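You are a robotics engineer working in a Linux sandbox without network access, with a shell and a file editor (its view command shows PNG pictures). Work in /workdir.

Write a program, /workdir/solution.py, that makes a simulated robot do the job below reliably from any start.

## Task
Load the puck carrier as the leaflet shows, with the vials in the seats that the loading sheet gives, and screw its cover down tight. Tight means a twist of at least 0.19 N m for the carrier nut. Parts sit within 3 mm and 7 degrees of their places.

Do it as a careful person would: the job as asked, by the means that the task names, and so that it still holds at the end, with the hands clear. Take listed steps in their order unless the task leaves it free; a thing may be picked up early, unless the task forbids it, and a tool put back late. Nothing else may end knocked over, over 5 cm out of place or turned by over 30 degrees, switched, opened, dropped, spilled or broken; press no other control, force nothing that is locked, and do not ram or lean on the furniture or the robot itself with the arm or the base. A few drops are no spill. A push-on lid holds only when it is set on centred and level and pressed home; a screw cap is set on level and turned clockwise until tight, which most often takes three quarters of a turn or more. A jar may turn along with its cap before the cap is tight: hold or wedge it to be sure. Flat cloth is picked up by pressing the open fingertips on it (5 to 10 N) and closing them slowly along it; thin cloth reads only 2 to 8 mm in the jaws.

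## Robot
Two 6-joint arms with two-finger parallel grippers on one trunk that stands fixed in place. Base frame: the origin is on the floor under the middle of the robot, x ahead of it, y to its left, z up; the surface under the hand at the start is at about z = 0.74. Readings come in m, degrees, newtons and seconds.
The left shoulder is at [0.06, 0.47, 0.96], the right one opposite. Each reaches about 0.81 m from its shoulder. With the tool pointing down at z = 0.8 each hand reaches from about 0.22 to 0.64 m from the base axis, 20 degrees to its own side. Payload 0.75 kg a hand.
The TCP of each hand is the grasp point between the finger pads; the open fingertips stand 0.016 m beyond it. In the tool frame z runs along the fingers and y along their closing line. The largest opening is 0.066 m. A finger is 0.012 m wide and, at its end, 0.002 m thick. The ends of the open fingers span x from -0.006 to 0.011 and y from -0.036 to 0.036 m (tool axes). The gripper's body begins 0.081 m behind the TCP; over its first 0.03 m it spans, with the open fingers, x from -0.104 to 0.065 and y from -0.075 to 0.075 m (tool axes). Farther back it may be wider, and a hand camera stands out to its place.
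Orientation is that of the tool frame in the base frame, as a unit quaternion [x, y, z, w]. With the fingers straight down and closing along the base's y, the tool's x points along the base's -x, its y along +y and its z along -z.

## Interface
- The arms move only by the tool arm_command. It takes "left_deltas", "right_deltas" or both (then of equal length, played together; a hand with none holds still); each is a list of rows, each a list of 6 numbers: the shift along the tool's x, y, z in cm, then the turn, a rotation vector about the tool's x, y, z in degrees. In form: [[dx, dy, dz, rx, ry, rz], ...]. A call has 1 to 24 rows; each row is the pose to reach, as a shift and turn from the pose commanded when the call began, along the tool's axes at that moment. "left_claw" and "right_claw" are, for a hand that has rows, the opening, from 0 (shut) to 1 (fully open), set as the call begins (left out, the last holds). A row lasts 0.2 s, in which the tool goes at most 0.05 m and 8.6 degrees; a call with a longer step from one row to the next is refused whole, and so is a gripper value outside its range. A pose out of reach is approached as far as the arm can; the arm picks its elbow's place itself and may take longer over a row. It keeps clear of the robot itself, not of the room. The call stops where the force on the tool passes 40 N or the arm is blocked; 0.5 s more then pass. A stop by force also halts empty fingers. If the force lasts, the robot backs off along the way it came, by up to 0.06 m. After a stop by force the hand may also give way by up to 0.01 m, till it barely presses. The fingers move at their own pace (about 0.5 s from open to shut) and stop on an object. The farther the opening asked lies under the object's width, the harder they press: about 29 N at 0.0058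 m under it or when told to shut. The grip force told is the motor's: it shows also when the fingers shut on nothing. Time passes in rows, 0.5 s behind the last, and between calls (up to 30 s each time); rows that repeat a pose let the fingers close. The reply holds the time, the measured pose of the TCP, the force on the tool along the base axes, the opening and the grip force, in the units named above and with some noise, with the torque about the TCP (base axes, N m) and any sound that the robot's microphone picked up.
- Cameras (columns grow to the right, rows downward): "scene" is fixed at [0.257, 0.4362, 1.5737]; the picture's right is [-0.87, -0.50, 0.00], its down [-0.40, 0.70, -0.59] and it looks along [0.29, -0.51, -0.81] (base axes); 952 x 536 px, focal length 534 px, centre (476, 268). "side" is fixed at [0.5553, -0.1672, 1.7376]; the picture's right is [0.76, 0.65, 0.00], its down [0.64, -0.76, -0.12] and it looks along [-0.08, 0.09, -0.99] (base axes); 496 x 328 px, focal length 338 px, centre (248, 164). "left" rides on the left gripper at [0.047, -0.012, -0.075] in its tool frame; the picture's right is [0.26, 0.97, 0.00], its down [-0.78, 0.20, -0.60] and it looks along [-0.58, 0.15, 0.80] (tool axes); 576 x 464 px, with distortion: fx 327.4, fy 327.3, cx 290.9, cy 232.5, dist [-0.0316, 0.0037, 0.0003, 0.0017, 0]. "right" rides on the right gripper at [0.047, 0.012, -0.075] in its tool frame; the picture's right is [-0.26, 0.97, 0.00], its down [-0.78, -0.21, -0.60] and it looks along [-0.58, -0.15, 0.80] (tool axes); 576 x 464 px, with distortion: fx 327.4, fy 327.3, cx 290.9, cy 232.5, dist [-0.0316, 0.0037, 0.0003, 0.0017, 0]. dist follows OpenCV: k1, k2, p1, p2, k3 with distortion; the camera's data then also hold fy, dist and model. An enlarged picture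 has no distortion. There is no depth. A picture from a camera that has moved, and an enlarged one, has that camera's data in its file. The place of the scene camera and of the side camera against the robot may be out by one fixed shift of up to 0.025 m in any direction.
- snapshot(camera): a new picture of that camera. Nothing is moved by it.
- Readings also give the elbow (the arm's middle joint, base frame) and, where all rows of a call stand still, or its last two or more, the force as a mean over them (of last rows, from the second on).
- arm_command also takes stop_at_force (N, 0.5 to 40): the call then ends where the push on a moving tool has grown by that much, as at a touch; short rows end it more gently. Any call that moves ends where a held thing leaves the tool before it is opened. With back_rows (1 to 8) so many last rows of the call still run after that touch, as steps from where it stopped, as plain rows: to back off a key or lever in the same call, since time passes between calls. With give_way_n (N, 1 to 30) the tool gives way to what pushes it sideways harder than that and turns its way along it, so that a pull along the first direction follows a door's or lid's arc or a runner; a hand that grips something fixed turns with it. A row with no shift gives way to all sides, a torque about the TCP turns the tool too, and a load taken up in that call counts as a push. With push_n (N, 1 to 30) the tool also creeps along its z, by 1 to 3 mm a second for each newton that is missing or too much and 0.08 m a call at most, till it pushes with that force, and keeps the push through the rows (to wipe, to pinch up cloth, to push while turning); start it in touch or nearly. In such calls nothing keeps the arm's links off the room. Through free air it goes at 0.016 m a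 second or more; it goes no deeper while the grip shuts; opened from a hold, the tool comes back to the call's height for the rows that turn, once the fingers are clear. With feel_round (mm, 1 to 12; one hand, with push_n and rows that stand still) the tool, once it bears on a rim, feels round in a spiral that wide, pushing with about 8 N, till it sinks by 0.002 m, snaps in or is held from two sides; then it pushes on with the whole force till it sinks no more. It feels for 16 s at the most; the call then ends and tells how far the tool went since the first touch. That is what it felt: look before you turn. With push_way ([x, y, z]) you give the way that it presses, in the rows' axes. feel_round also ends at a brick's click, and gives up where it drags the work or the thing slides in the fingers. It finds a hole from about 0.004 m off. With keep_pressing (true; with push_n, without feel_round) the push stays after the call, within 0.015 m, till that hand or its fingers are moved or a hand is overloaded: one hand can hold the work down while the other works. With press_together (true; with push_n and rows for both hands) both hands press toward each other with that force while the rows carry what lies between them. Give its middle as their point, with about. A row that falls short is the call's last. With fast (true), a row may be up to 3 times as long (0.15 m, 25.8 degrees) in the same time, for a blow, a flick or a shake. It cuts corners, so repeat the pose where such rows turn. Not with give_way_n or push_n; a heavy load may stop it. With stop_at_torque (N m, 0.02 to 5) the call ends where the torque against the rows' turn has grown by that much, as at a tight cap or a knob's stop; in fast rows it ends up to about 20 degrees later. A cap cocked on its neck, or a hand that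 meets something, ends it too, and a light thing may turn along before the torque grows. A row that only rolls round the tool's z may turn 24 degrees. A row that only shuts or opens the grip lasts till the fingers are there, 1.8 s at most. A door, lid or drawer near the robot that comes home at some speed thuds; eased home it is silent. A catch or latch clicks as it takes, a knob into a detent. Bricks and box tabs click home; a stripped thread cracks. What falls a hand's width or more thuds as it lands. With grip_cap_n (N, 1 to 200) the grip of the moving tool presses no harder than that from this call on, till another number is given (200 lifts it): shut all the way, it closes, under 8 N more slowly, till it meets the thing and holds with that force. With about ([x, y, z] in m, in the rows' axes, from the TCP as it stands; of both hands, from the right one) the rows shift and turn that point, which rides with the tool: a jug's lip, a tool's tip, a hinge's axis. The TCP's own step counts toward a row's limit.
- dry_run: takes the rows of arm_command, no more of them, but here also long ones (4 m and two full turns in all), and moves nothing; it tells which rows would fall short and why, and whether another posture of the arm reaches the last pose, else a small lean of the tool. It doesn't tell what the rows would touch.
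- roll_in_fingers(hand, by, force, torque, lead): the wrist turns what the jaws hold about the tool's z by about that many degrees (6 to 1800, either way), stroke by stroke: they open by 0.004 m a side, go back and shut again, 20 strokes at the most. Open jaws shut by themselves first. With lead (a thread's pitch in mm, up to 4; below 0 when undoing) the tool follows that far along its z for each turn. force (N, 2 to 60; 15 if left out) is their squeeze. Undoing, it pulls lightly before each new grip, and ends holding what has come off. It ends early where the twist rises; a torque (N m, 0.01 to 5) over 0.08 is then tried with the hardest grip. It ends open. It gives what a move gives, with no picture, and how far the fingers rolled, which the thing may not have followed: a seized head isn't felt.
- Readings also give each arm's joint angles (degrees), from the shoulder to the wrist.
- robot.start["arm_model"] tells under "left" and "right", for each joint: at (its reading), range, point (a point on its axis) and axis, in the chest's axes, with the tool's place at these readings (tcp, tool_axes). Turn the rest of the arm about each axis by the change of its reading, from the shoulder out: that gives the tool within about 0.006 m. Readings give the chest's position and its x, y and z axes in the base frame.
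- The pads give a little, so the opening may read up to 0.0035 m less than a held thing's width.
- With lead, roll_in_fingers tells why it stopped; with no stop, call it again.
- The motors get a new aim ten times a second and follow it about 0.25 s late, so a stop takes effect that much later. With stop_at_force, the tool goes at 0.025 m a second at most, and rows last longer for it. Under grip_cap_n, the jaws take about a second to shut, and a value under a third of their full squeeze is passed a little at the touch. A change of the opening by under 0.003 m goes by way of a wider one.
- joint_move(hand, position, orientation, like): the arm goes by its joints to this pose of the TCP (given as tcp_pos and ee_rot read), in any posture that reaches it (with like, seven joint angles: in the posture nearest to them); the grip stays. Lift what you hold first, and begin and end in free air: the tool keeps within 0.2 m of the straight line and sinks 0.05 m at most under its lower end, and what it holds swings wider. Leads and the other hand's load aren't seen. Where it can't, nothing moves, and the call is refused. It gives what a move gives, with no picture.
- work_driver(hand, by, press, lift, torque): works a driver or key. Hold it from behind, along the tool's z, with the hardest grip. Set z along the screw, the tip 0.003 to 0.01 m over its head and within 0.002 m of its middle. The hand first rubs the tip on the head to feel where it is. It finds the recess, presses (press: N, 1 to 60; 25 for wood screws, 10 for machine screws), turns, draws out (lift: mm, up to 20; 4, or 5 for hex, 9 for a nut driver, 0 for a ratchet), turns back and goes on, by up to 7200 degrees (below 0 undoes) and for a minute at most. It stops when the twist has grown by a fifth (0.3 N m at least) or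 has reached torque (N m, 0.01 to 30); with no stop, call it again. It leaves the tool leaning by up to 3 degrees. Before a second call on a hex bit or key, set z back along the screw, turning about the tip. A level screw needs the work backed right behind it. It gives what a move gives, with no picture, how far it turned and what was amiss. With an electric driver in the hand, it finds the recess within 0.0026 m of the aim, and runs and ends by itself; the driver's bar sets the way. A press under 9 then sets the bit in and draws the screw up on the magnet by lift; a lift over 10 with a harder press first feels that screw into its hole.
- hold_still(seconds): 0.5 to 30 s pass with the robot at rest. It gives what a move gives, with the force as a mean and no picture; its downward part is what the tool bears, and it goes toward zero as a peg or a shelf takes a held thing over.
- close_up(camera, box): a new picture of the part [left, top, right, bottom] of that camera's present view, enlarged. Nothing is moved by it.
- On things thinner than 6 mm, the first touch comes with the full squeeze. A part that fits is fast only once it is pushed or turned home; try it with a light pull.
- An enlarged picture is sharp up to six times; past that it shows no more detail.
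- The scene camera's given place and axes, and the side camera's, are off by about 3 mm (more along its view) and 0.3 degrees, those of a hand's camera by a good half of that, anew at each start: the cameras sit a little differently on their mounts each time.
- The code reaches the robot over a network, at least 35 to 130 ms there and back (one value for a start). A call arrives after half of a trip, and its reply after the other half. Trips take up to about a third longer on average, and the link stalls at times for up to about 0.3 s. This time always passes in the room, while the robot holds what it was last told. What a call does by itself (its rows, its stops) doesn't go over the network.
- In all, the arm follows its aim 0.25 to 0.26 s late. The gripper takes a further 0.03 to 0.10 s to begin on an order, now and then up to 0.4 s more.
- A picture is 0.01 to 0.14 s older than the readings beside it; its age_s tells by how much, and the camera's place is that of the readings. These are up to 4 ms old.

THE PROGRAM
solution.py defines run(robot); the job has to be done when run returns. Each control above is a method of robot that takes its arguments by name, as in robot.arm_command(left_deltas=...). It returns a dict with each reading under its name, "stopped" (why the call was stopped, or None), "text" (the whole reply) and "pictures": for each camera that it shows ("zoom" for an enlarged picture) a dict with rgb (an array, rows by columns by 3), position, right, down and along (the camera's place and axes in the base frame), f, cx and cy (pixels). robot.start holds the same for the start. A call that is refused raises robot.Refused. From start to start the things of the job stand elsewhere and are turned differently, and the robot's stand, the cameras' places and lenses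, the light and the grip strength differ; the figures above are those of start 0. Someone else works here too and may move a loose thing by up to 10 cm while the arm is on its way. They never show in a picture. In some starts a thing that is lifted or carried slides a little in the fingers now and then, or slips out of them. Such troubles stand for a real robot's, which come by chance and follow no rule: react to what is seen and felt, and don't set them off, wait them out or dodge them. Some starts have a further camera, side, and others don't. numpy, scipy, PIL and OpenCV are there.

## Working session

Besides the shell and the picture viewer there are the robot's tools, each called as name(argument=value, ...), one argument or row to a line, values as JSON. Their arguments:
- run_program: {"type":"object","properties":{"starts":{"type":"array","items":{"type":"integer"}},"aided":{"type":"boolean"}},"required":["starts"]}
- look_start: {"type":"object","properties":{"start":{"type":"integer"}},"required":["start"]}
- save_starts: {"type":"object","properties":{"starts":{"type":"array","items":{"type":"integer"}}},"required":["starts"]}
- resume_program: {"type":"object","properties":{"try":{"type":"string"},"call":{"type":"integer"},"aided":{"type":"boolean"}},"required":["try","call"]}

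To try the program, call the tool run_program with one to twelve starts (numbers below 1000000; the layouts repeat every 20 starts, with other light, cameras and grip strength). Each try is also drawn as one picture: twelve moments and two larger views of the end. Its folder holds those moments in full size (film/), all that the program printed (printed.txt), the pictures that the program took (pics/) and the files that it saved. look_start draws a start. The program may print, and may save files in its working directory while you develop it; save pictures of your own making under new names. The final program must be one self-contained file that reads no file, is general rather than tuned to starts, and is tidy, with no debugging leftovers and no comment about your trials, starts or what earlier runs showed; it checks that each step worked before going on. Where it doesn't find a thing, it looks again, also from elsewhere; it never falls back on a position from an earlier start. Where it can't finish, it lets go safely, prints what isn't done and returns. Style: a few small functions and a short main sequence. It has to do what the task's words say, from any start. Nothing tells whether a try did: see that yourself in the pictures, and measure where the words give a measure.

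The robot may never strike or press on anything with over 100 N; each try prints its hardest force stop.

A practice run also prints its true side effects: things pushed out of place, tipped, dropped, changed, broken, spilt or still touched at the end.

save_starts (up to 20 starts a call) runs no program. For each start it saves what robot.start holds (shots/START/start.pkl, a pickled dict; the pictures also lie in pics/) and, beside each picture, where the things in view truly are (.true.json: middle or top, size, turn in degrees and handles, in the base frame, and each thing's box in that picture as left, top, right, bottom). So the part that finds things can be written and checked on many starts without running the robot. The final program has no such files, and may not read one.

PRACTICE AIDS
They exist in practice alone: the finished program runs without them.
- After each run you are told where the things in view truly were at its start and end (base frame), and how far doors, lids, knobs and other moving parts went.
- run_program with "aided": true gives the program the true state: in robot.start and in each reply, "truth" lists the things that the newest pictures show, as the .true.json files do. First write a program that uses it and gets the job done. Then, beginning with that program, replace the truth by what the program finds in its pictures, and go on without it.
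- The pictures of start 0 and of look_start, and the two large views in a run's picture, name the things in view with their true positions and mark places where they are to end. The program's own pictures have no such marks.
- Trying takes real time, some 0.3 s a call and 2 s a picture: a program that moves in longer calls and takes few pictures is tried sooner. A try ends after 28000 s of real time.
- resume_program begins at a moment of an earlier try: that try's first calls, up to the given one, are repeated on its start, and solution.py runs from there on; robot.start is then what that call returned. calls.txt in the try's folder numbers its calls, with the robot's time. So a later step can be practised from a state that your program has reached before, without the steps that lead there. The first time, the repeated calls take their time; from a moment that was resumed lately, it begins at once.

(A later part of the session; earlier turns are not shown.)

```bash
cd /workdir && cat w/src/30_vision.py w/src/40_hand.py
```

```text
# ---------------------------------------------------------------- seeing

HUES = {"red": 28, "orange": 56, "yellow": 82, "green": 150, "teal": 205, "blue": 245, "purple": 298}


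class Picture:
    """A camera's picture as log brightness and two log colour ratios, and the camera's pose.

    Hands are those that may be in the picture; the first of them carries the camera.
    """

    def __init__(self, data, hands=()):
        self.hands = hands
        self.pose = hands[0].pose @ hands[0].mount if hands else camera_pose(data)
        self.focal = np.array([data["f"], data.get("fy", data["f"])])
        self.centre = np.array([data["cx"], data["cy"]]) - 0.5
        self.distortion = data.get("dist", np.zeros(5))
        self.size = np.array(data["rgb"].shape[1::-1])
        logs = np.log(cv2.GaussianBlur(data["rgb"].astype("f4"), (0, 0), 0.9) + 20)
        self.tone = logs @ np.array([[1 / 3, 1, 0.5], [1 / 3, -1, 0.5], [1 / 3, 0, -1]], "f4")
        tints = self.tone[::4, ::4, 1:].reshape(-1, 2)
        self.tone[..., 1:] -= np.median(np.r_[tints[norm(tints, axis=1) < 0.35], [[0, 0]]], axis=0)

    def pixels(self, frame, points):
        """Where points, given in a frame, appear."""
        ahead = apply(inv(self.pose) @ frame, points)
        x, y = np.moveaxis(ahead[..., :2] / np.maximum(ahead[..., 2:], 1), -1, 0)
        k1, k2, p1, p2, _ = self.distortion
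        r = np.minimum(x * x + y * y, 3)
        gain = 1 + k1 * r + k2 * r * r + 2 * p1 * y + 2 * p2 * x
        return np.stack([x * gain + p2 * r, y * gain + p1 * r], axis=-1) * self.focal + self.centre

    def sample(self, pixels):
        grid = pixels.astype("f4").reshape(len(pixels), -1, 2)
        tones = cv2.remap(self.tone, grid, None, cv2.INTER_LINEAR, borderMode=cv2.BORDER_REPLICATE)
        return tones.reshape(*pixels.shape[:-1], 3)

    def holds(self, pixels):
        return ((pixels > 3) & (pixels < self.size - 4)).all(axis=-1)

    def scale(self, frame):
        """Pixels to the millimetre at a place."""
        return self.focal[0] / norm(frame[:3, 3] - self.pose[:3, 3])

    def box(self, frame, radius):
        """The part of the picture that shows a radius round a place."""
        half = self.size / 2 * np.clip(2 * radius * self.scale(frame) / self.size[1], 1 / 6, 0.95)
        middle = np.clip(self.pixels(frame, np.zeros(3)), half, self.size - half)
        return np.r_[middle - half, middle + half].round().astype(int).tolist()


def camera_pose(data):
    axes = Rotation.from_matrix(np.c_[data["right"], data["down"], data["along"]]).as_matrix()
    return pose(np.array(data["position"]) * 1000, axes)


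def tint_of(colour):
    return turn("z", HUES[colour])[:2, 0] if colour in HUES else np.zeros(2)


def colour_of(tone):
    """The name of a tone's colour; a bright tone without one has None."""
    if norm(tone[1:]) > 0.25:
        return max(HUES, key=lambda colour: tint_of(colour) @ tone[1:])
    return "black" if tone[0] < np.log(110) else None


def behind_rods(points, eye, rods):
    hidden, rays = np.zeros(len(points), bool), eye - points
    for x, y, radius, bottom, top in rods:
        enter, leave = np.sort((np.array([[bottom], [top]]) - points[:, 2]) / (rays[:, 2] + 1e-9), axis=0).clip(0, 1)
        offset = points[:, :2] - (x, y)
        nearest = np.clip(-(offset * rays[:, :2]).sum(1) / (rays[:, :2] ** 2 + 1e-9).sum(1), enter, leave)
        hidden |= (leave > enter + 1e-4) & (norm(offset + nearest[:, None] * rays[:, :2], axis=1) < radius - 0.1)
    return hidden


def behind_fingers(points, eye, opening):
    """Which points the fingers hide from an eye; all are given in the tool's frame."""
    rays = points - eye
    depths = np.minimum(norm(eye) + np.arange(-75, 35, 2.5), norm(rays, axis=1)[:, None] - 2)
    return finger_gap(eye + depths[..., None] * unit(rays)[:, None], opening).min(axis=1) < 0.8


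def in_sight(picture, thing, points):
    """Which points of a thing are hidden neither by its neighbours nor by fingers and their load."""
    free = picture.holds(picture.pixels(thing.pose, points))
    for other in thing.root().family() + [load for hand in picture.hands for load in hand.children]:
        into = inv(other.pose)
        free &= ~behind_rods(apply(into @ thing.pose, points), (into @ picture.pose)[:3, 3], other.rods + other.bulk)
    for hand in picture.hands:
        into = hand.mount @ inv(picture.pose) if hand is picture.hands[0] else inv(hand.pose)
        free &= ~behind_fingers(apply(into @ thing.pose, points), (into @ picture.pose)[:3, 3], hand.opening)
    return free


def outline(picture, thing, alone=False):
    """The edge samples of a thing, and of what it carries, that the picture should show."""
    edges = []
    for member in [thing] if alone else thing.family():
        eye = (inv(member.pose) @ picture.pose)[:3, 3]
        own = [member.edges[(unit(eye - member.edges[:, :3]) * member.edges[:, 6:]).sum(1) > 0.05]]
        for x, y, radius, bottom, top in member.rods:
            bearing = np.arctan2(eye[1] - y, eye[0] - x)
            aside = np.arccos(min(radius / np.hypot(eye[0] - x, eye[1] - y), 1))
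            for angle in (bearing + aside, bearing - aside):
                foot = x + radius * np.cos(angle), y + radius * np.sin(angle)
                own.append(line((*foot, bottom), (*foot, top), int((top - bottom) / 2.5)))
        edges.append(carried(inv(thing.pose) @ member.pose, np.vstack(own)))
    edges = np.vstack(edges)
    return edges[in_sight(picture, thing, edges[:, :3])]


def spots_of(thing):
    """The spots of a thing and of what it carries: their points and their tints."""
    rows = [np.r_[apply(inv(thing.pose) @ member.pose, point), tint_of(colour)]
            for member in thing.family() for point, colour in member.spots if colour in HUES]
    return np.hsplit(np.reshape(rows, (-1, 5)), [3])


def colours_agree(picture, thing):
    """The share of a thing's spots in sight that have their colour."""
    points, tints = spots_of(thing)
    seen = in_sight(picture, thing, points)
    if seen.sum() < 3:
        return 1.0
    tones = picture.sample(picture.pixels(thing.pose, points[seen]))[:, 1:]
    return np.mean((tones * tints[seen]).sum(1) > np.maximum(0.1, 0.85 * norm(tones, axis=1)))


def nearest_edges(picture, pixels, normals, window, faint):
    """For each sample, how far along its normal the picture has an edge, and how good that is."""
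    steps = np.arange(-np.ceil(2.5 * window) - 1, np.ceil(2.5 * window) + 1.01, 0.5)
    across = pixels[:, None] + steps[:, None] * normals[:, None]
    strips = [picture.sample(across + k * normals[:, None, ::-1] * (1, -1)) for k in (-1.5, 0, 1.5)]
    mean = sum(strips) / 3
    contrast = norm(mean[:, 4:] - mean[:, :-4], axis=2)
    askew = norm(strips[0] - strips[2], axis=2)[:, 3:-3] / 1.5
    before, here, after, steps = contrast[:, :-2], contrast[:, 1:-1], contrast[:, 2:], steps[3:-3]
    merit = (here > before) * (here >= after) * np.exp(-0.5 * (steps / window) ** 2)
    merit = merit * here / (here + faint) * np.maximum(1 - (askew / (here + 1e-6)) ** 2, 0)
    best = np.arange(len(pixels)), merit.argmax(axis=1)
    bend = np.minimum(before[best] - 2 * here[best] + after[best], -1e-6)
    return steps[best[1]] + np.clip(0.25 * (before[best] - after[best]) / bend, -0.25, 0.25), merit[best]


def edge_pull(picture, frame, edges, slack, faint):
    """The normal equations that move edge samples onto the picture's edges, and their merits."""
    points, window = edges[:, :3], slack * max(picture.scale(frame), 2.5)
    pixels = picture.pixels(frame, points)
    normals = unit(picture.pixels(frame, points + 0.1 * edges[:, 3:6]) - pixels)[:, ::-1] * (1, -1)
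    misses, merits = nearest_edges(picture, pixels, normals, window, faint)
    slopes = np.array([((picture.pixels(frame @ nudge(step / 100), points) - pixels) * normals).sum(1) * 100
                       for step in np.eye(6)])
    weighted = slopes * merits / (window + 0.5) ** 2
    return weighted @ slopes.T, weighted @ misses, merits.sum(), len(merits)


def fit(pictures, thing, spread, slack=1.6, alone=False):
    """Move a thing onto the pictures' edges, which lie within about slack of it, and rate the fit.

    Spread tells how unsure its pose is: three shifts and three turns, in its own axes.
    """
    guess, firmness = thing.pose, np.diag(1 / np.square(spread))
    enough = 0.4 * min(len(thing.edges), 300)
    for slacks in (np.geomspace(slack, 0.45, 9), (0.8, 0.45, 0.45)):
        views = [(picture, outline(picture, thing, alone)) for picture in pictures]
        if sum(len(edges) for _, edges in views) < enough / 2:
            return 0.0
        for near in slacks:
            pulls = [edge_pull(picture, thing.pose, edges, near, thing.faint) for picture, edges in views if len(edges)]
            stiffness, pull, merit, count = map(sum, zip(*pulls))
            pull = pull - firmness @ step_of(inv(guess) @ thing.pose)
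            thing.pose = thing.pose @ nudge(np.linalg.solve(stiffness + firmness, pull))
    return merit / max(count, enough) * min(colours_agree(pictures[0], thing) + 0.25, 1)


def plan_view(picture, plane, cell, half, faint):
    """The picture laid onto a level plane: edge directions (angles doubled) and tints per cell."""
    ticks = (np.arange(4 * half + 2) - 2 * half - 0.5) * cell / 2
    pixels = picture.pixels(plane, np.dstack([*np.meshgrid(ticks, ticks), np.zeros((len(ticks),) * 2)]))
    tones = cv2.GaussianBlur(picture.sample(pixels), (0, 0), 0.8)
    dy, dx = np.gradient(tones, axis=(0, 1))
    slope = np.sqrt((dx * dx + dy * dy).sum(2, keepdims=True))
    directions = np.dstack([(dx * dx - dy * dy).sum(2), 2 * (dx * dy).sum(2)]) / (slope * (slope + faint / 2) + 1e-9)
    tints = tones[..., 1:] / np.maximum(norm(tones[..., 1:], axis=2, keepdims=True), 0.5)
    field = (np.dstack([directions, tints]) * picture.holds(pixels)[..., None]).astype("f4")
    return cv2.resize(cv2.GaussianBlur(field, (0, 0), 1), None, fx=0.5, fy=0.5, interpolation=cv2.INTER_AREA)


def likely_poses(picture, thing, guess, reach, swing):
    """Rated poses of a standing thing within reach of a guess and turned by up to swing."""
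    thing.pose = guess
    edges = outline(picture, thing) if swing < 180 else thing.edges[thing.edges[:, 8] > 0]
    points, tints = spots_of(thing)
    plane = flat(*raised(guess, thing.face)[:3, 3])
    eye = picture.pose[:3, 3] - plane[:3, 3]
    cell = max(thing.radius / 60, 1.5 / picture.scale(plane), 0.8)
    half, cells = int(1.3 * thing.radius / cell) + 8, int(reach / cell)
    field = plan_view(picture, plane, cell, half + cells, thing.faint)

    def cast(frame, places):
        rays = apply(inv(plane) @ frame, places) - eye
        return (eye[:2] - rays[:, :2] * eye[2] / np.minimum(rays[:, 2:], -1)) / cell + half

    rated = []
    for yaw in np.linspace(-swing, swing, 2 * int(np.radians(swing) * thing.radius / cell / 1.5 + 0.5) + 1):
        frame = guess @ flat(0, 0, 0, yaw)
        places = cast(frame, np.r_[edges[:, :3], points])
        x, y = unit(cast(frame, edges[:, :3] + 0.1 * edges[:, 3:6]) - places[:len(edges)]).T
        values = np.r_[np.c_[y * y - x * x, -2 * x * y, 0 * x, 0 * x], np.c_[0 * tints, 3 * tints]]
        stencil = np.zeros((2 * half + 3, 2 * half + 3, 4), "f4")
        np.add.at(stencil, tuple(np.clip(places + 1.5, 0, 2 * half + 2).astype(int).T[::-1]), values)
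        votes = cv2.matchTemplate(field, stencil[1:-1, 1:-1], cv2.TM_CCORR)
        for _ in range(3):
            _, vote, _, peak = cv2.minMaxLoc(votes)
            rated.append((vote, flat(*(np.array(peak) - cells) * cell, 0) @ frame))
            cv2.circle(votes, peak, 4, -1e6, -1)
    return rated


def locate(picture, thing, reach, swing, spread):
    """Search the picture round a thing's last pose; give the best pose and its rating."""
    guess = thing.pose
    sight = guess[:3, 3] - picture.pose[:3, 3]
    rated = [entry for farther in ((0, -0.04, 0.04) if swing == 180 and picture.hands else (0,))
             for entry in likely_poses(picture, thing, pose(sight * farther) @ guess, reach, swing)]
    starts = [guess]
    for _, frame in sorted(rated, key=lambda entry: -entry[0]):
        if len(starts) > (8 if swing == 180 else 2):
            break
        if all(norm(step_of(inv(frame) @ other)) > 6 for other in starts[1:]):
            starts.append(frame)
    results = []
    for frame in starts:
        thing.pose = frame
        results.append((fit([picture], thing, spread), thing.pose))
    thing.pose = guess
    return max(results, key=lambda result: result[0])


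# ---------------------------------------------------------------- the arms

SHOULDERS = {"left": np.array([60.0, 470.0, 960.0]), "right": np.array([60.0, -470.0, 960.0])}
UPPER_ARM, FOREARM, WRIST_TO_TCP = np.array([59.55, 0.0, 300.0]), 300.0, 200.0
WRIST_REACH = 592.0
PLAY = np.array([0.28, 0.6, 0.3, 0.13, 0.18, 0.18])  # how far friction lets each joint trail its aim
PINCH = np.array([1.5, 0.0, 10.0])  # where the pads bear, in the tool's frame
WIDE_OPEN = 66.0
TRAVEL_HEIGHT = TABLE + 145


class Trouble(Exception):
    """A step did not work."""


def tool_at(shoulder, joints):
    upper = turn("ZY", joints[:2])
    lower = upper @ turn("Y", joints[2])
    tool = lower @ turn("ZYZ", joints[3:])
    return pose(shoulder + upper @ UPPER_ARM + lower[:, 2] * FOREARM + tool[:, 2] * WRIST_TO_TCP, tool)


def joint_rates(shoulder, joints):
    """How the tool shifts and turns, in its own axes, for each degree of each joint."""
    back = inv(tool_at(shoulder, joints))
    return np.array([step_of(back @ tool_at(shoulder, joints + step / 100)) * 100 for step in np.eye(6)]).T


def grasp(point, heading, lean):
    """The tool's pose that pinches a point from above, the fingers leaning towards the heading."""
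    return pose(point, turn("ZY", (heading, 180 - lean))) @ pose(-PINCH)


def backed(tool, distance):
    """The tool drawn back so that its camera keeps the pinched point in view."""
    return tool @ pose((distance / 3, 0, -distance))


class Hand:
    """An arm with its gripper and camera. Its pose is the reading, set right by what it has seen."""

    def __init__(self, robot, side):
        self.robot, self.side, self.shoulder = robot, side, SHOULDERS[side]
        self.other, self.children = None, []
        self.skew = np.eye(4)  # the true tool against the read one, before the wrist's roll
        self.trail = np.zeros(6)  # where each joint's aim lies within its play
        self.note(robot.start)
        self.mount = inv(self.read) @ camera_pose(robot.start["pictures"][side])

    def note(self, reply):
        axes = Rotation.from_quat(reply[f"{self.side}_ee_rot"]).as_matrix()
        self.read = pose(np.array(reply[f"{self.side}_tcp_pos"]) * 1000, axes)
        self.opening = reply[f"{self.side}_gripper_width"] * 1000
        signs = (-1, 1, 1, -1, 1, -1) if self.side == "left" else 1
        self.joints = np.delete(reply[f"{self.side}_joint angles"], 2) * signs
        return reply

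    @property
    def pose(self):
        roll = nudge((0, 0, 0, 0, 0, self.joints[5]))
        return self.read @ roll.T @ self.skew @ roll

    def level(self, seen):
        """Learn the tool's skew from a thing that was seen tilted but stands level; give its pose."""
        righting = Rotation.align_vectors([UP], [seen[:3, 2]])[0].as_matrix()
        before, roll = self.pose, flat(0, 0, 0, self.joints[5])
        self.skew = roll @ inv(self.read) @ pose(before[:3, 3], righting @ before[:3, :3]) @ roll.T
        return self.pose @ inv(before) @ seen

    def bearing(self, frame):
        x, y, _ = frame[:3, 3] - self.shoulder
        return np.degrees(np.arctan2(y, x))

    def spare_reach(self, tool):
        return WRIST_REACH - norm(apply(tool, (0, 0, -WRIST_TO_TCP)) - self.shoulder)

    def picture(self, around=None, radius=None):
        """A picture of the whole view, or an enlarged one of a radius round a frame."""
        if around is None:
            return Picture(self.robot.snapshot(camera=self.side)["pictures"][self.side], (self, self.other))
        whole = Picture(self.robot.start["pictures"][self.side], (self,))
        reply = self.robot.close_up(camera=self.side, box=whole.box(around, radius))
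        return Picture(reply["pictures"]["zoom"], (self, self.other))

    def send(self, steps, **options):
        """Play steps, each a shift and a turn from the present aim, in the tool's axes."""
        begun = np.eye(4)
        for first in range(0, len(steps), 24):
            frames = [nudge(step) for step in steps[first:first + 24]]
            rows = [(step_of(inv(begun) @ frame) / (10, 10, 10, 1, 1, 1)).tolist() for frame in frames]
            reply = self.note(self.robot.arm_command(**{f"{self.side}_deltas": rows}, **options))
            if reply["stopped"] and "push_n" not in options:
                raise Trouble(f"the {self.side} arm was stopped: {reply['stopped']}")
            begun = frames[-1]

    def grip(self, opening):
        self.send([np.zeros(6)], **{f"{self.side}_claw": float(min(opening / WIDE_OPEN, 1))})

    def move(self, *goals, pace=25):
        """Go through poses of the tool on straight lines, at so many millimetres a row."""
        frames = [np.eye(4)]
        for goal in goals:
            leg = step_of(inv(frames[-1]) @ inv(self.read) @ goal @ inv(self.pose) @ self.read)
            count = int(max(norm(leg[:3]) / pace, norm(leg[3:]) / 6)) + 1
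            frames += [frames[-1] @ nudge(leg * (k + 1) / count) for k in range(count)]
        rates = joint_rates(self.shoulder, self.joints)
        trail = np.clip(self.trail + 3 * np.linalg.solve(rates, leg), -PLAY, PLAY)
        frames[-1] = frames[-1] @ nudge(rates @ (trail - self.trail))
        self.trail = trail
        self.send([step_of(frame) for frame in frames[1:]])

    def travel(self, goal):
        """Go to a pose, over the tops of all parts unless it is close by."""
        ends = (self.pose, goal) if norm(goal[:2, 3] - self.pose[:2, 3]) > 15 else ()
        self.move(*[raised(end, TRAVEL_HEIGHT - end[2, 3]) for end in ends if end[2, 3] < TRAVEL_HEIGHT], goal)

    def park(self):
        place = flat(280, 0.55 * self.shoulder[1], TRAVEL_HEIGHT + 40)
        self.travel(grasp(place[:3, 3], self.bearing(place), 15))

    def steer(self, point, target, pace=6):
        """Take a point of the tool straight to a target by shifts alone, making up for joint play.

        Turns are carried out in coarse lumps, so they would spoil fine moves. Gives the way left.
        """
        rates = joint_rates(self.shoulder, self.joints)
        per_shift = inv(rates)[:, :3]
        at_point = rates[:3] + np.cross(np.radians(rates[3:].T), point).T
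        way = (target - apply(self.pose, point)) @ self.read[:3, :3]
        count = int(norm(way) / pace) + 1
        shift, gone, steps, before = np.zeros(3), np.zeros(6), [], self.joints
        for k in range(count):
            shift = shift + way / count
            for _ in range(300):
                aims = self.trail + per_shift @ shift
                reached = np.clip(gone, aims - PLAY, aims + PLAY)
                shift = shift + 0.3 * (way * (k + 1) / count - at_point @ reached)
            gone = reached
            steps.append(np.r_[shift, 0, 0, 0])
        self.send(steps)
        moved = self.joints - before
        self.trail = np.where(abs(moved) > 0.25, np.sign(moved) * PLAY, np.clip(aims - moved, -PLAY, PLAY))
        return target - apply(self.pose, point)

    def settle(self, point, target, within):
        """Steer until the point is within a distance of the upright line through the target."""
        for _ in range(8):
            left = target - apply(self.pose, point)
            if norm(left[:2]) < within and abs(left[2]) < 1.5:
                return
            self.steer(point, target - UP * left[2] * (0 < left[2] < 1.5))

    def push(self, point, target, pace=3):
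        """Steer towards a target that the point may not get to, then take the strain off the arm."""
        left = self.steer(point, target, pace)
        if norm(left) > 2:
            back = np.r_[-left @ self.read[:3, :3], 0, 0, 0]
            self.send(np.linspace(0, back, int(norm(left) / 15) + 2)[1:])
        return left
```

```bash
cd /workdir && cat w/src/50_finding.py w/src/60_handling.py
```

```text
# ---------------------------------------------------------------- finding things

FOUND = 0.33  # the least rating of a fit that counts


def survey(robot, thing, reach):
    """Search round a thing's last place with the fixed cameras, for a hand to have a closer look."""
    results = []
    for camera in sorted({"scene", "side"} & set(robot.start["pictures"])):
        whole = Picture(robot.start["pictures"][camera])
        reply = robot.close_up(camera=camera, box=whole.box(thing.pose, reach + thing.radius))
        results.append(locate(Picture(reply["pictures"]["zoom"]), thing, reach, 180, (20, 20, 8, 0.3, 0.3, 10)))
        if results[-1][0] > FOUND + 0.12:
            break
    rating, seen = max(results, key=lambda result: result[0])
    if rating > 0.8 * FOUND:
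        thing.pose = flat(*seen[:2, 3], thing.pose[2, 3], yaw_of(seen))


def calibrate(hand):
    """Find how the hand's camera sits on its mount from the open fingers in its picture."""
    fingers = make_fingers(hand.opening)
    for turned in (0, 25, -25):
        hand.move(hand.pose @ flat(0, 0, 0, turned))
        picture = hand.picture()
        picture.hands, results = (), []
        for x, y in itertools.product((-2, 2), repeat=2):
            fingers.pose = hand.pose @ flat(x, y, 0)
            results.append((fit([picture], fingers, (4, 4, 3, 0.15, 0.15, 0.15), slack=3), fingers.pose))
        rating, seen = max(results, key=lambda result: result[0])
        if rating > FOUND:
            hand.mount = inv(seen) @ picture.pose
            return
    raise Trouble(f"the {hand.side} camera does not show its fingers")


def recognise(picture, thing, reach, swing):
    """The pose in which a standing thing shows in a hand's picture, or None."""
    tilt = thing.radius / 50
    rating, seen = locate(picture, thing, reach, swing, (15, 15, 10, tilt, tilt, 10 if swing else 0.1))
    return seen if rating > FOUND else None


def look(hand, thing, reach=20, swing=6):
    """Update a standing thing's pose from where the hand is; give the picture, or None if unseen."""
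    picture = hand.picture()
    seen = recognise(picture, thing, reach, swing)
    if seen is None:
        return None
    thing.pose = hand.level(seen)
    picture.pose = hand.pose @ hand.mount
    return picture


def viewpoint(hand, frame, distance, lean, aside=0):
    views = [backed(grasp(frame[:3, 3], hand.bearing(frame) + aside, more), distance) for more in range(lean, 60, 3)]
    return next((view for view in views if hand.spare_reach(view) > 10), views[-1])


def find(hand, thing):
    """Look for a standing thing from well above it, from other sides and with the fixed cameras."""
    for aside, reach in ((0, 130), (25, 130), (-25, 400), (0, 0)):
        hand.travel(viewpoint(hand, raised(thing.pose, thing.face), 100 + 0.5 * thing.radius, 5, aside))
        picture = look(hand, thing, 40, 12) or look(hand, thing, 120, 180)
        if picture:
            return picture
        if reach:
            hand.park()
            survey(hand.robot, thing, reach)
    raise Trouble(f"the {thing.name} is not to be seen")


def approach(hand, thing, hover, known=False):
    """Bring the hand to hover(), a pose by a standing thing, and see the thing from there."""
    for attempt in range(3):
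        if attempt or not known:
            find(hand, thing)
        for _ in range(3):
            hand.travel(hover())
            picture = look(hand, thing)
            if not picture:
                break
            if norm(step_of(inv(hand.pose) @ hover())) < 8:
                return picture
    raise Trouble(f"the hand does not get to the {thing.name}")


def colour_at(picture, thing, point):
    """The colour round a point of a thing; a hidden point raises Trouble."""
    points = arc(point, 2, 8)[:, :3]
    if not in_sight(picture, thing, points).all():
        raise Trouble(f"a part of the {thing.name} is hidden")
    return colour_of(np.median(picture.sample(picture.pixels(thing.pose, points)), axis=0))


def read_board(hand, board):
    """Note the vials that stand on the board, and give the sheet's (puck, seat, colour) entries."""
    picture = approach(hand, board, lambda: viewpoint(hand, board.pose, 190, 0))
    caps = [colour_at(picture, board, apply(slot, (0, 0, VIAL_TOP - 3))) for slot in SLOTS]
    entries = [(colour_at(picture, board, apply(diagram, (32, 0, 0))), seat,
                colour_at(picture, board, apply(diagram, (*seat, 0)))) for diagram in DIAGRAMS for seat in SEATS]
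    wanted = [colour for _, _, colour in entries if colour]
    if {puck for puck, _, _ in entries} != set(WELLS) or any(wanted.count(c) > caps.count(c) for c in wanted):
        raise Trouble("the sheet does not read as a load of these pucks and vials")
    for slot, colour in zip(SLOTS, caps):
        if colour:
            make_vial(colour).attach(board, slot)
    return [entry for entry in entries if entry[2]]


# ---------------------------------------------------------------- handling things

def clearance(tool, opening, things):
    """The least gap between the rods of some things and the fingers, camera and body of a gripper."""
    rods = [(apply(inv(tool) @ thing.pose, np.linspace((x, y, bottom), (x, y, top), 12)), [radius] * 12)
            for thing in things for x, y, radius, bottom, top in thing.rods]
    points, radii = map(np.concatenate, zip(*rods))
    to_camera = norm(np.c_[points[:, 0] - 51, np.maximum(abs(points[:, 1]) - 8, 0), points[:, 2] + 81], axis=1) - 17
    return (np.min([finger_gap(points, opening), to_camera, points[:, 2] + 78], axis=0) - radii).min()


def take_hold(hand, thing, grip, width, above, known=False):
    """Shut the fingers on a thing at grip(), a pose of the tool, coming from a height above it."""
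    hand.grip(WIDE_OPEN)
    approach(hand, thing.root(), lambda: raised(grip(), above), known)
    goal = grip()
    hand.grip(width + 16)
    hand.move(raised(goal, above - 5))
    hand.steer(PINCH, apply(raised(goal, 8), PINCH))
    hand.settle(PINCH, apply(goal, PINCH), 0.7)
    missed = norm(apply(goal, PINCH) - apply(hand.pose, PINCH)) > 3
    if not missed:
        hand.grip(0)
    if missed or not -3.5 < hand.opening - width < 1.5:
        let_go(hand, width + 16, above)
        raise Trouble(f"the fingers missed the {thing.name}")


def let_go(hand, opening, rise):
    hand.grip(opening)
    hand.steer(PINCH, apply(hand.pose, PINCH) + UP * rise)


def pick_up(hand, thing, grip, width, known=False):
    take_hold(hand, thing, grip, width, 28, known)
    thing.attach(hand)
    hand.steer(thing.local[:3, 3], thing.pose[:3, 3] + UP * 40, pace=4)
    if abs(hand.opening - width) > 4:
        raise Trouble(f"the {thing.name} slipped from the fingers")


def watch(hand, home, thing):
    """A picture from the idle hand, with the camera placed by how the thing's home shows in it."""
    carrier = home.root()
    picture = hand.picture(pose((thing.pose[:3, 3] + home.pose[:3, 3] + carrier.pose[:3, 3]) / 3), 90)
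    seen = recognise(picture, carrier, 45, 12)
    if seen is None:
        return None
    picture.pose = carrier.pose @ inv(seen) @ picture.pose
    believed = home.pose
    if fit([picture], home, (0.5, 0.5, 0.3, 0.2, 0.2, 0.5), slack=0.8, alone=True) > FOUND:
        picture.pose = believed @ inv(home.pose) @ picture.pose
    home.pose = believed
    return picture


def sight(hand, thing, home, blind):
    """Measure where a held thing is against its home; blind: it hides that from its own hand."""
    own = None if blind else look(hand, home.root())
    if own:
        fit([own], home, (0.5, 0.5, 0.3, 0.2, 0.2, 1), slack=0.8, alone=True)
        thing.pose = locate(own, thing, 5, 0, (2, 2, 2, 3, 3, 2))[1]
    pictures = [picture for picture in (own, watch(hand.other, home, thing)) if picture]
    if not pictures:
        return False
    if not own:
        thing.pose = locate(pictures[0], thing, 30, 10, (10, 10, 10, 3, 3, 5))[1]
    return fit(pictures, thing, (2, 2, 2, 3, 3, 2)) > FOUND


def line_up(hand, thing, home, local, height, blind):
    """Bring a held thing to a height over its place, checking by eye until it is there."""
    for _ in range(5):
        if not sight(hand, thing, home, blind):
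            raise Trouble(f"the {thing.name} is not to be seen over its place")
        goal = raised(home.pose @ local, height)
        off = step_of(inv(goal) @ thing.pose)
        askew = norm(off[3:5]) > 60 / thing.radius ** 0.5 / 8 or abs(off[5]) * thing.radius > 60
        if askew:
            hand.move(raised(goal, 2) @ inv(thing.local), pace=8)
        hand.settle(thing.local[:3, 3], goal[:3, 3], 0.45)
        if not askew and norm(off[:2]) < 2.5 and abs(off[2]) < 8:
            return


def lower(hand, thing, place, height):
    """Lower a held thing to a height over its place; give the height at which it comes to rest."""
    hand.push(thing.local[:3, 3], raised(place, height)[:3, 3])
    return thing.pose[2, 3] - place[2, 3]


def put_in(hand, thing, home, local, mouths, blind=False):
    """Carry a held thing to its place on its home and ease it past each height where it may catch."""
    hand.other.travel(viewpoint(hand.other, raised(home.pose @ local, 10), 200, 38))
    hand.travel(raised(home.pose @ local, mouths[0] + 20) @ inv(thing.local))
    for mouth in mouths:
        for attempt in range(4):
            line_up(hand, thing, home, local, mouth + 3, blind)
            if lower(hand, thing, home.pose @ local, mouth - 7) < mouth - 3:
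                break
            hand.steer(thing.local[:3, 3], thing.pose[:3, 3] + UP * 4)
        else:
            raise Trouble(f"the {thing.name} does not go in")
    return lower(hand, thing, home.pose @ local, -8)


def leave(hand, thing, home, local):
    """Let go of a thing, draw the hand up and check that the thing sits in its place."""
    thing.attach(home, local)
    let_go(hand, hand.opening + 7, 45)
    hand.grip(WIDE_OPEN)
    picture = look(hand, home.root())
    fit([picture or hand.picture()], thing, (0.7, 0.7, 3, 2, 2, 2), slack=2.5)
```

```bash
cd /workdir && cat w/src/70_job.py w/dev.py w/build.sh w/sm.py w/lib.py
```

```text
# ---------------------------------------------------------------- the job

WORK_SPOT = np.array([325.0, 5.0])  # where both hands reach the whole carrier from above


def pull_carrier(hand, carrier, spot):
    """Slide the carrier some way towards a spot, held low on its post with a pad facing the pull."""
    def merit(tool):
        facing = abs(tool[:2, 1] @ unit(spot - carrier.pose[:2, 3]))
        return (min(clearance(tool, 26, [carrier]), 5) + min(hand.spare_reach(raised(tool, 60)), 0)
                - np.degrees(np.arccos(min(facing, 1))) / 8 + tilt_of(tool) / 10)

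    def grip():
        headings = hand.bearing(carrier.pose) + np.arange(-45, 46, 5)
        return max((flat(*carrier.pose[:3, 3], heading) @ grasp((2, 0, DECK + 12), 0, lean)
                    for heading in headings for lean in range(10, 51, 4)), key=merit)

    take_hold(hand, carrier, grip, 14, 70, known=True)
    way = spot - carrier.pose[:2, 3]
    carrier.attach(hand)
    try:
        hand.push(PINCH, apply(hand.pose, PINCH) + np.r_[unit(way) * (min(norm(way), 120) + 30), 0], pace=7)
    except Trouble as trouble:
        print(trouble)
    carrier.attach(None)
    carrier.pose = flat(*carrier.pose[:2, 3], TABLE, yaw_of(carrier.pose))
    let_go(hand, 30, 70)
    hand.grip(WIDE_OPEN)
    if not look(hand, carrier, 25, 40):
        find(hand, carrier)


def draw_near(hand, carrier, lane):
    """Slide the carrier along the lane between the boards to where both hands reach all of it."""
    find(hand, carrier)
    for _ in range(8):
        if norm(WORK_SPOT - carrier.pose[:2, 3]) < 18:
            return
        pull_carrier(hand, carrier, np.array([WORK_SPOT[0] + 50, lane]) if carrier.pose[0, 3] > 450 else WORK_SPOT)
    raise Trouble("the carrier does not come within reach")


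def load_puck(hand, puck, carrier, well):
    def grip():
        return puck.pose @ grasp((0, 0, PUCK_TOP - 6), yaw_of(well), 8)

    pick_up(hand, puck, grip, 58)
    put_in(hand, puck, carrier, well, (PIN_TOP - WELL_FLOOR, DECK - WELL_FLOOR), blind=True)
    leave(hand, puck, carrier, well)


def load_vial(hand, vial, puck, seat):
    def merit(heading):
        tool = flat(*place[:3, 3], heading) @ held
        return (min(clearance(tool, 18, puck.root().family()), 6) + min(hand.spare_reach(raised(tool, 90)), 0)
                - abs(heading - hand.bearing(place)) / 40)

    held = grasp((0, 0, VIAL_TOP - 7), 0, 20)
    vial.pose = flat(*vial.pose[:3, 3], hand.bearing(vial.pose))
    pick_up(hand, vial, lambda: vial.pose @ held, 12, known=True)
    place = puck.pose @ flat(*seat, SEAT_FLOOR)
    heading = max(hand.bearing(place) + np.arange(-80, 61, 10), key=merit)
    local = flat(*seat, SEAT_FLOOR, heading - yaw_of(puck.pose))
    put_in(hand, vial, puck, local, (PUCK_TOP - SEAT_FLOOR,))
    leave(hand, vial, puck, local)


def fit_cover(hand, cover, carrier):
    def grip():
        if abs(wrap(yaw_of(cover.pose) - hand.bearing(cover.pose) + 30)) > 90:
            cover.pose = cover.pose @ flat(0, 0, 0, 180)
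        return cover.pose @ grasp((0, 0, 4), 0, 20)

    local = flat(0, 0, POST_TOP)
    pick_up(hand, cover, grip, 56)
    put_in(hand, cover, carrier, local, (STUD_TOP - POST_TOP, PIN_TOP - POST_TOP))
    leave(hand, cover, carrier, local)


def fit_nut(hand, nut, carrier):
    def grip():
        nut.pose = flat(*nut.pose[:3, 3], hand.bearing(nut.pose))
        return nut.pose @ grasp((-PINCH[0], 0, NUT_TOP - 7), 0, 0)

    pick_up(hand, nut, grip, 25)
    local = flat(0, 0, POST_TOP + COVER_TOP + 9, hand.bearing(carrier.pose) - yaw_of(carrier.pose))
    hand.other.travel(viewpoint(hand.other, raised(carrier.pose @ local, 10), 200, 38))
    hand.travel(raised(carrier.pose @ local, 23) @ inv(nut.local))
    line_up(hand, nut, carrier, local, 6, False)
    lower(hand, nut, carrier.pose @ local, -8)
    for _ in range(3):
        print(hand.note(hand.robot.roll_in_fingers(hand=hand.side, by=1800, lead=1, torque=0.3))["text"])
        sight(hand, nut, carrier, True)
    leave(hand, nut, carrier, flat(0, 0, POST_TOP + COVER_TOP))


def run(robot):
    left, right = Hand(robot, "left"), Hand(robot, "right")
    left.other, right.other = right, left
    carrier, board, cover, nut = make_carrier(), make_board(), make_cover(), make_nut()
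    pucks = {colour: make_puck(colour) for colour in WELLS}
    for hand in (left, right):
        hand.park()
        calibrate(hand)
    for thing, height in ((carrier, 0), (board, 0), (cover, 19), (pucks["teal"], 12), (pucks["orange"], 12)):
        thing.pose = flat(500, 0, TABLE + height)
        survey(robot, thing, 400)
    nut.pose = flat(*np.mean([thing.pose[:2, 3] for thing in (cover, *pucks.values())], axis=0), TABLE + 12)
    survey(robot, nut, 110)
    entries = read_board(right, board)
    draw_near(right, carrier, (board.pose[1, 3] + nut.pose[1, 3]) / 2)
    for colour, puck in pucks.items():
        load_puck(left, puck, carrier, WELLS[colour])
    for puck, seat, colour in entries:
        load_vial(right, next(v for v in board.children if v.name == f"{colour} vial"), pucks[puck], seat)
    fit_cover(left, cover, carrier)
    fit_nut(left, nut, carrier)
    left.park()
    right.park()


# ================================================================ DEV
import os as _os, time as _time, pickle as _pickle, traceback as _tb
cv2.setNumThreads(1)
np.set_printoptions(precision=1,suppress=True,linewidth=250)
_D=dict(depth=0,clock=0,n=0,f=None,inloc=0,calls=[],k=0,robot=None)
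def _log(*a): print('%6.1f'%_D['clock'],' '*_D['depth'],*a,file=_D['f'],flush=True)
def _v(a): return '['+' '.join('%.1f'%x for x in np.ravel(a))+']'
def _s(a):
    if isinstance(a,Thing): return a.name
    if isinstance(a,Hand): return a.side
    if isinstance(a,Picture): return 'P%d'%a.id
    if isinstance(a,np.ndarray): return _v([*a[:3,3],yaw_of(a),tilt_of(a)]) if a.shape==(4,4) else _v(a)
    if isinstance(a,float): return '%.2f'%a
    if isinstance(a,(list,tuple)): return '('+','.join(map(_s,a))+')'
    return '' if callable(a) else str(a)[:30]
def _trace(f,name):
    def g(*a,**k):
        _log(name,*map(_s,a));_D['depth']+=1
        try:
            r=f(*a,**k)
            if r is not None and not isinstance(r,Picture): _log('->',_s(r))
            return r
        except Exception as e:
            if not getattr(e,'logged',0): _log('!!',repr(e));e.logged=1
            raise
        finally: _D['depth']-=1
    return g
_pi=Picture.__init__
def _pinit(s,d,*a):
    _pi(s,d,*a);s.data=d;s.id=-1
    if not any(d is x for x in _D['robot'].start['pictures'].values()):
        _D['n']+=1;s.id=_D['n'];cv2.imwrite('raw/%03d.png'%s.id,d['rgb'][:,:,::-1])
Picture.__init__=_pinit
def _flatten(o,memo):
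    if isinstance(o,(Thing,Hand,Picture)):
        if id(o) not in memo:
            d=memo[id(o)]={'@':type(o).__name__}
            d.update({k:_flatten(v,memo) for k,v in vars(o).items() if k not in('robot','tone','data','ov')})
        return memo[id(o)]
    if isinstance(o,(list,tuple)): return type(o)(_flatten(x,memo) for x in o)
    return o
def _save(name,a,k):
    _D['k']+=1;_pickle.dump((name,_flatten(a,{}),k),open('raw/c%04d.pkl'%_D['k'],'wb'));return 'c%d'%_D['k']
def _draw(p,t,r,alone=False):
    if not hasattr(p,'ov'): p.ov={}
    p.ov[t.name]=(p.pixels(t.pose,outline(p,t,alone)[:,:3]),r)
    im=np.ascontiguousarray(p.data['rgb'][:,:,::-1]).copy()
    for i,(n,(Q,r)) in enumerate(p.ov.items()):
        c=[(0,255,0),(255,0,255),(0,0,255),(255,255,0)][i%4]
        for q in Q: cv2.circle(im,tuple(int(v) for v in q*16),10,c,-1,cv2.LINE_AA,4)
        cv2.putText(im,'%s %.2f'%(n,r),(4,im.shape[0]-8-18*i),0,.55,c,1,cv2.LINE_AA)
    cv2.imwrite('ov/%03d.jpg'%p.id,im)
_fit,_locate=fit,locate
def fit(ps,t,*a,**k):
    if _D['inloc']: return _fit(ps,t,*a,**k)
    c=_save('fit',(ps,t,*a),k);g=t.pose;r=_fit(ps,t,*a,**k)
    _log('fit',c,_s(ps),t.name,'r=%.2f'%r,'d',_v(step_of(inv(g)@t.pose)))
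    for p in ps: _draw(p,t,r,k.get('alone',False))
    return r
def locate(p,t,*a,**k):
    c=_save('locate',(p,t,*a),k);g=t.pose;_D['inloc']=1;t0=_time.process_time()
    r,F=_locate(p,t,*a,**k);_D['inloc']=0
    _log('locate',c,_s(p),t.name,a[:2],'r=%.2f'%r,_s(F),'d',_v(step_of(inv(g)@F)),'%.1fs'%(_time.process_time()-t0))
    t.pose=F;_draw(p,t,r);t.pose=g
    return r,F
for _n in 'survey calibrate find approach read_board take_hold let_go pick_up sight line_up lower put_in leave draw_near load_puck load_vial fit_cover fit_nut screw_down seated recover stand_up find_vial feel_in give_up press_home check_load set_aside'.split():
    if _n in globals(): globals()[_n]=_trace(globals()[_n],_n)
for _n in('settle','move','push'): setattr(Hand,_n,_trace(getattr(Hand,_n),_n))
_st=Hand.steer
def _steer(s,p,t,*a,**k):
    w=t-apply(s.pose,p);r=_st(s,p,t,*a,**k);_log('steer',_v(w),'left',_v(r),'F',_v(_D['calls'][-1][2][s.side+'_wrist_force']),'w %.1f'%s.opening);return r
Hand.steer=_steer
class _R:
    def __init__(s,r): s.r=r;s.start=r.start;s.Refused=r.Refused
    def __getattr__(s,n):
        def f(**k):
            r=getattr(s.r,n)(**k);_D['clock']=r.get('clock',_D['clock'])
            _D['calls'].append((n,k,{a:b for a,b in r.items() if a!='pictures'}))
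            extra=[l for l in r['text'].split('\n') if not l.startswith(('clock','left_','right_','chest','left joints','right joints'))] if n not in('snapshot','close_up') else []
            if extra or r.get('stopped'): _log('TEXT',n,r.get('stopped'),extra)
            for h in('left','right'):
                if h+'_claw' in k: _log('claw call#%d'%len(_D['calls']),'%.1f -> %.1f'%(k[h+'_claw']*66,r[h+'_gripper_width']*1e3),r[h+'_gripper_force'])
            return r
        return f
_run=run
def run(robot):
    for d in('raw','ov'): _os.makedirs(d,exist_ok=True)
    _D['f']=open('log.txt','w');_D['robot']=robot
    try: _run(_R(robot))
    except Trouble as e: print("TROUBLE",e)
    except Exception: _log(_tb.format_exc()[-900:]);print(_tb.format_exc()[-200:])
    finally: _pickle.dump(_D['calls'],open('calls.pkl','wb'));_log('cpu',_time.process_time())
#!/bin/bash
cd /workdir; cat w/src/[0-8]*.py > solution.py; [ "$1" = final ] || cat w/dev.py >> solution.py; python3 -c "import ast;ast.parse(open('solution.py').read())"
import sys,re
# compact summary of a log: sm.py run [t0 t1]
t0,t1=(float(sys.argv[2]),float(sys.argv[3])) if len(sys.argv)>2 else(0,1e9)
n=0;last='';prev=[]
for l in open(f'/workdir/runs/{sys.argv[1]}/log.txt'):
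    w=l.split()
    try: t=float(w[0])
    except: print(l,end='');continue
    if not t0<=t<=t1: continue
    k=w[1];ind=len(l)-len(l[6:].lstrip())
    if k=='steer': n+=1;last=re.search(r'left (\[.*?\])',l)[1];continue
    if k in('settle','move','push','claw','approach','let_go','take_hold','line_up','sight','pick_up'):
        prev=[p for p in prev if p[0]<ind]+[(ind,k)]
        if k=='claw' and w[3]=='0.0': print(f' s{n}{last} W{w[5]}',end='');n=0
        if k=='push' and n: print(f' s{n}{last}',end='');n=0
        continue
    if k=='->':
        f=[p for p in prev if p[0]==ind-1]
        if f and f[-1][1] not in('push','sight','read_board'): print(' ='+' '.join(w[2:])[:40],end='')
        continue
    prev=[p for p in prev if p[0]<ind]+[(ind,k)]
    if n>1: print(f' s{n}{last}',end='')
    n=0
    if k in('fit','locate'):
        m=re.match(r'\(?(P[\d,P]+)\)? ([a-z ]+?) [(r]',' '.join(w[3:]));nm=m[2].split()[-1][:2]
        print(' '+(m[1]+':' if m[1]!=globals().get('lp') else '')+nm+re.search(r'r=\d\.(\d\d)',l)[1],end='');lp=m[1]
    elif k in('lower','put_in','leave','find','survey','calibrate','seated','feel_in'): print(' '+k,end='')
    else: print('\n'+' '.join(w)[:230],end='')
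print()
import glob,pickle,sys,time,os
for _f in sorted(glob.glob('/workdir/w/src/[0-8]*.py')): exec(compile(open(_f).read(),_f,'exec'))
np.set_printoptions(precision=2,suppress=True,linewidth=200)
def tool(r,h): return pose(np.array(r[h+'_tcp_pos'])*1000,Rotation.from_quat(r[h+'_ee_rot']).as_matrix())
class FakeHand:
    def __init__(s,r,h,d): s.pose=tool(r,h);s.mount=inv(s.pose)@camera_pose(d);s.children=[];s.opening=r[h+'_gripper_width']*1000
def draw(rgb,pic,ths,s=1,all=False):
    im=cv2.resize(np.ascontiguousarray(rgb[:,:,::-1]),None,fx=s,fy=s,interpolation=cv2.INTER_CUBIC)
    for t in ths:
        for q in pic.pixels(t.pose,(t.edges if all else outline(pic,t))[:,:3]): cv2.circle(im,tuple(int(v) for v in np.clip((q+.5)*s-.5,-99,9999)*16),12,(0,255,0),-1,cv2.LINE_AA,4)
    return im
def grid(ims,c,out='/workdir/w/a.png',w=None):
    w=w or ims[0].shape[1];h=int(w*ims[0].shape[0]/ims[0].shape[1])
    ims=[cv2.resize(i,(w,h),interpolation=cv2.INTER_AREA) for i in ims]
    while len(ims)%c: ims.append(ims[0]*0)
    cv2.imwrite(out,np.vstack([np.hstack(ims[i:i+c]) for i in range(0,len(ims),c)]))
```

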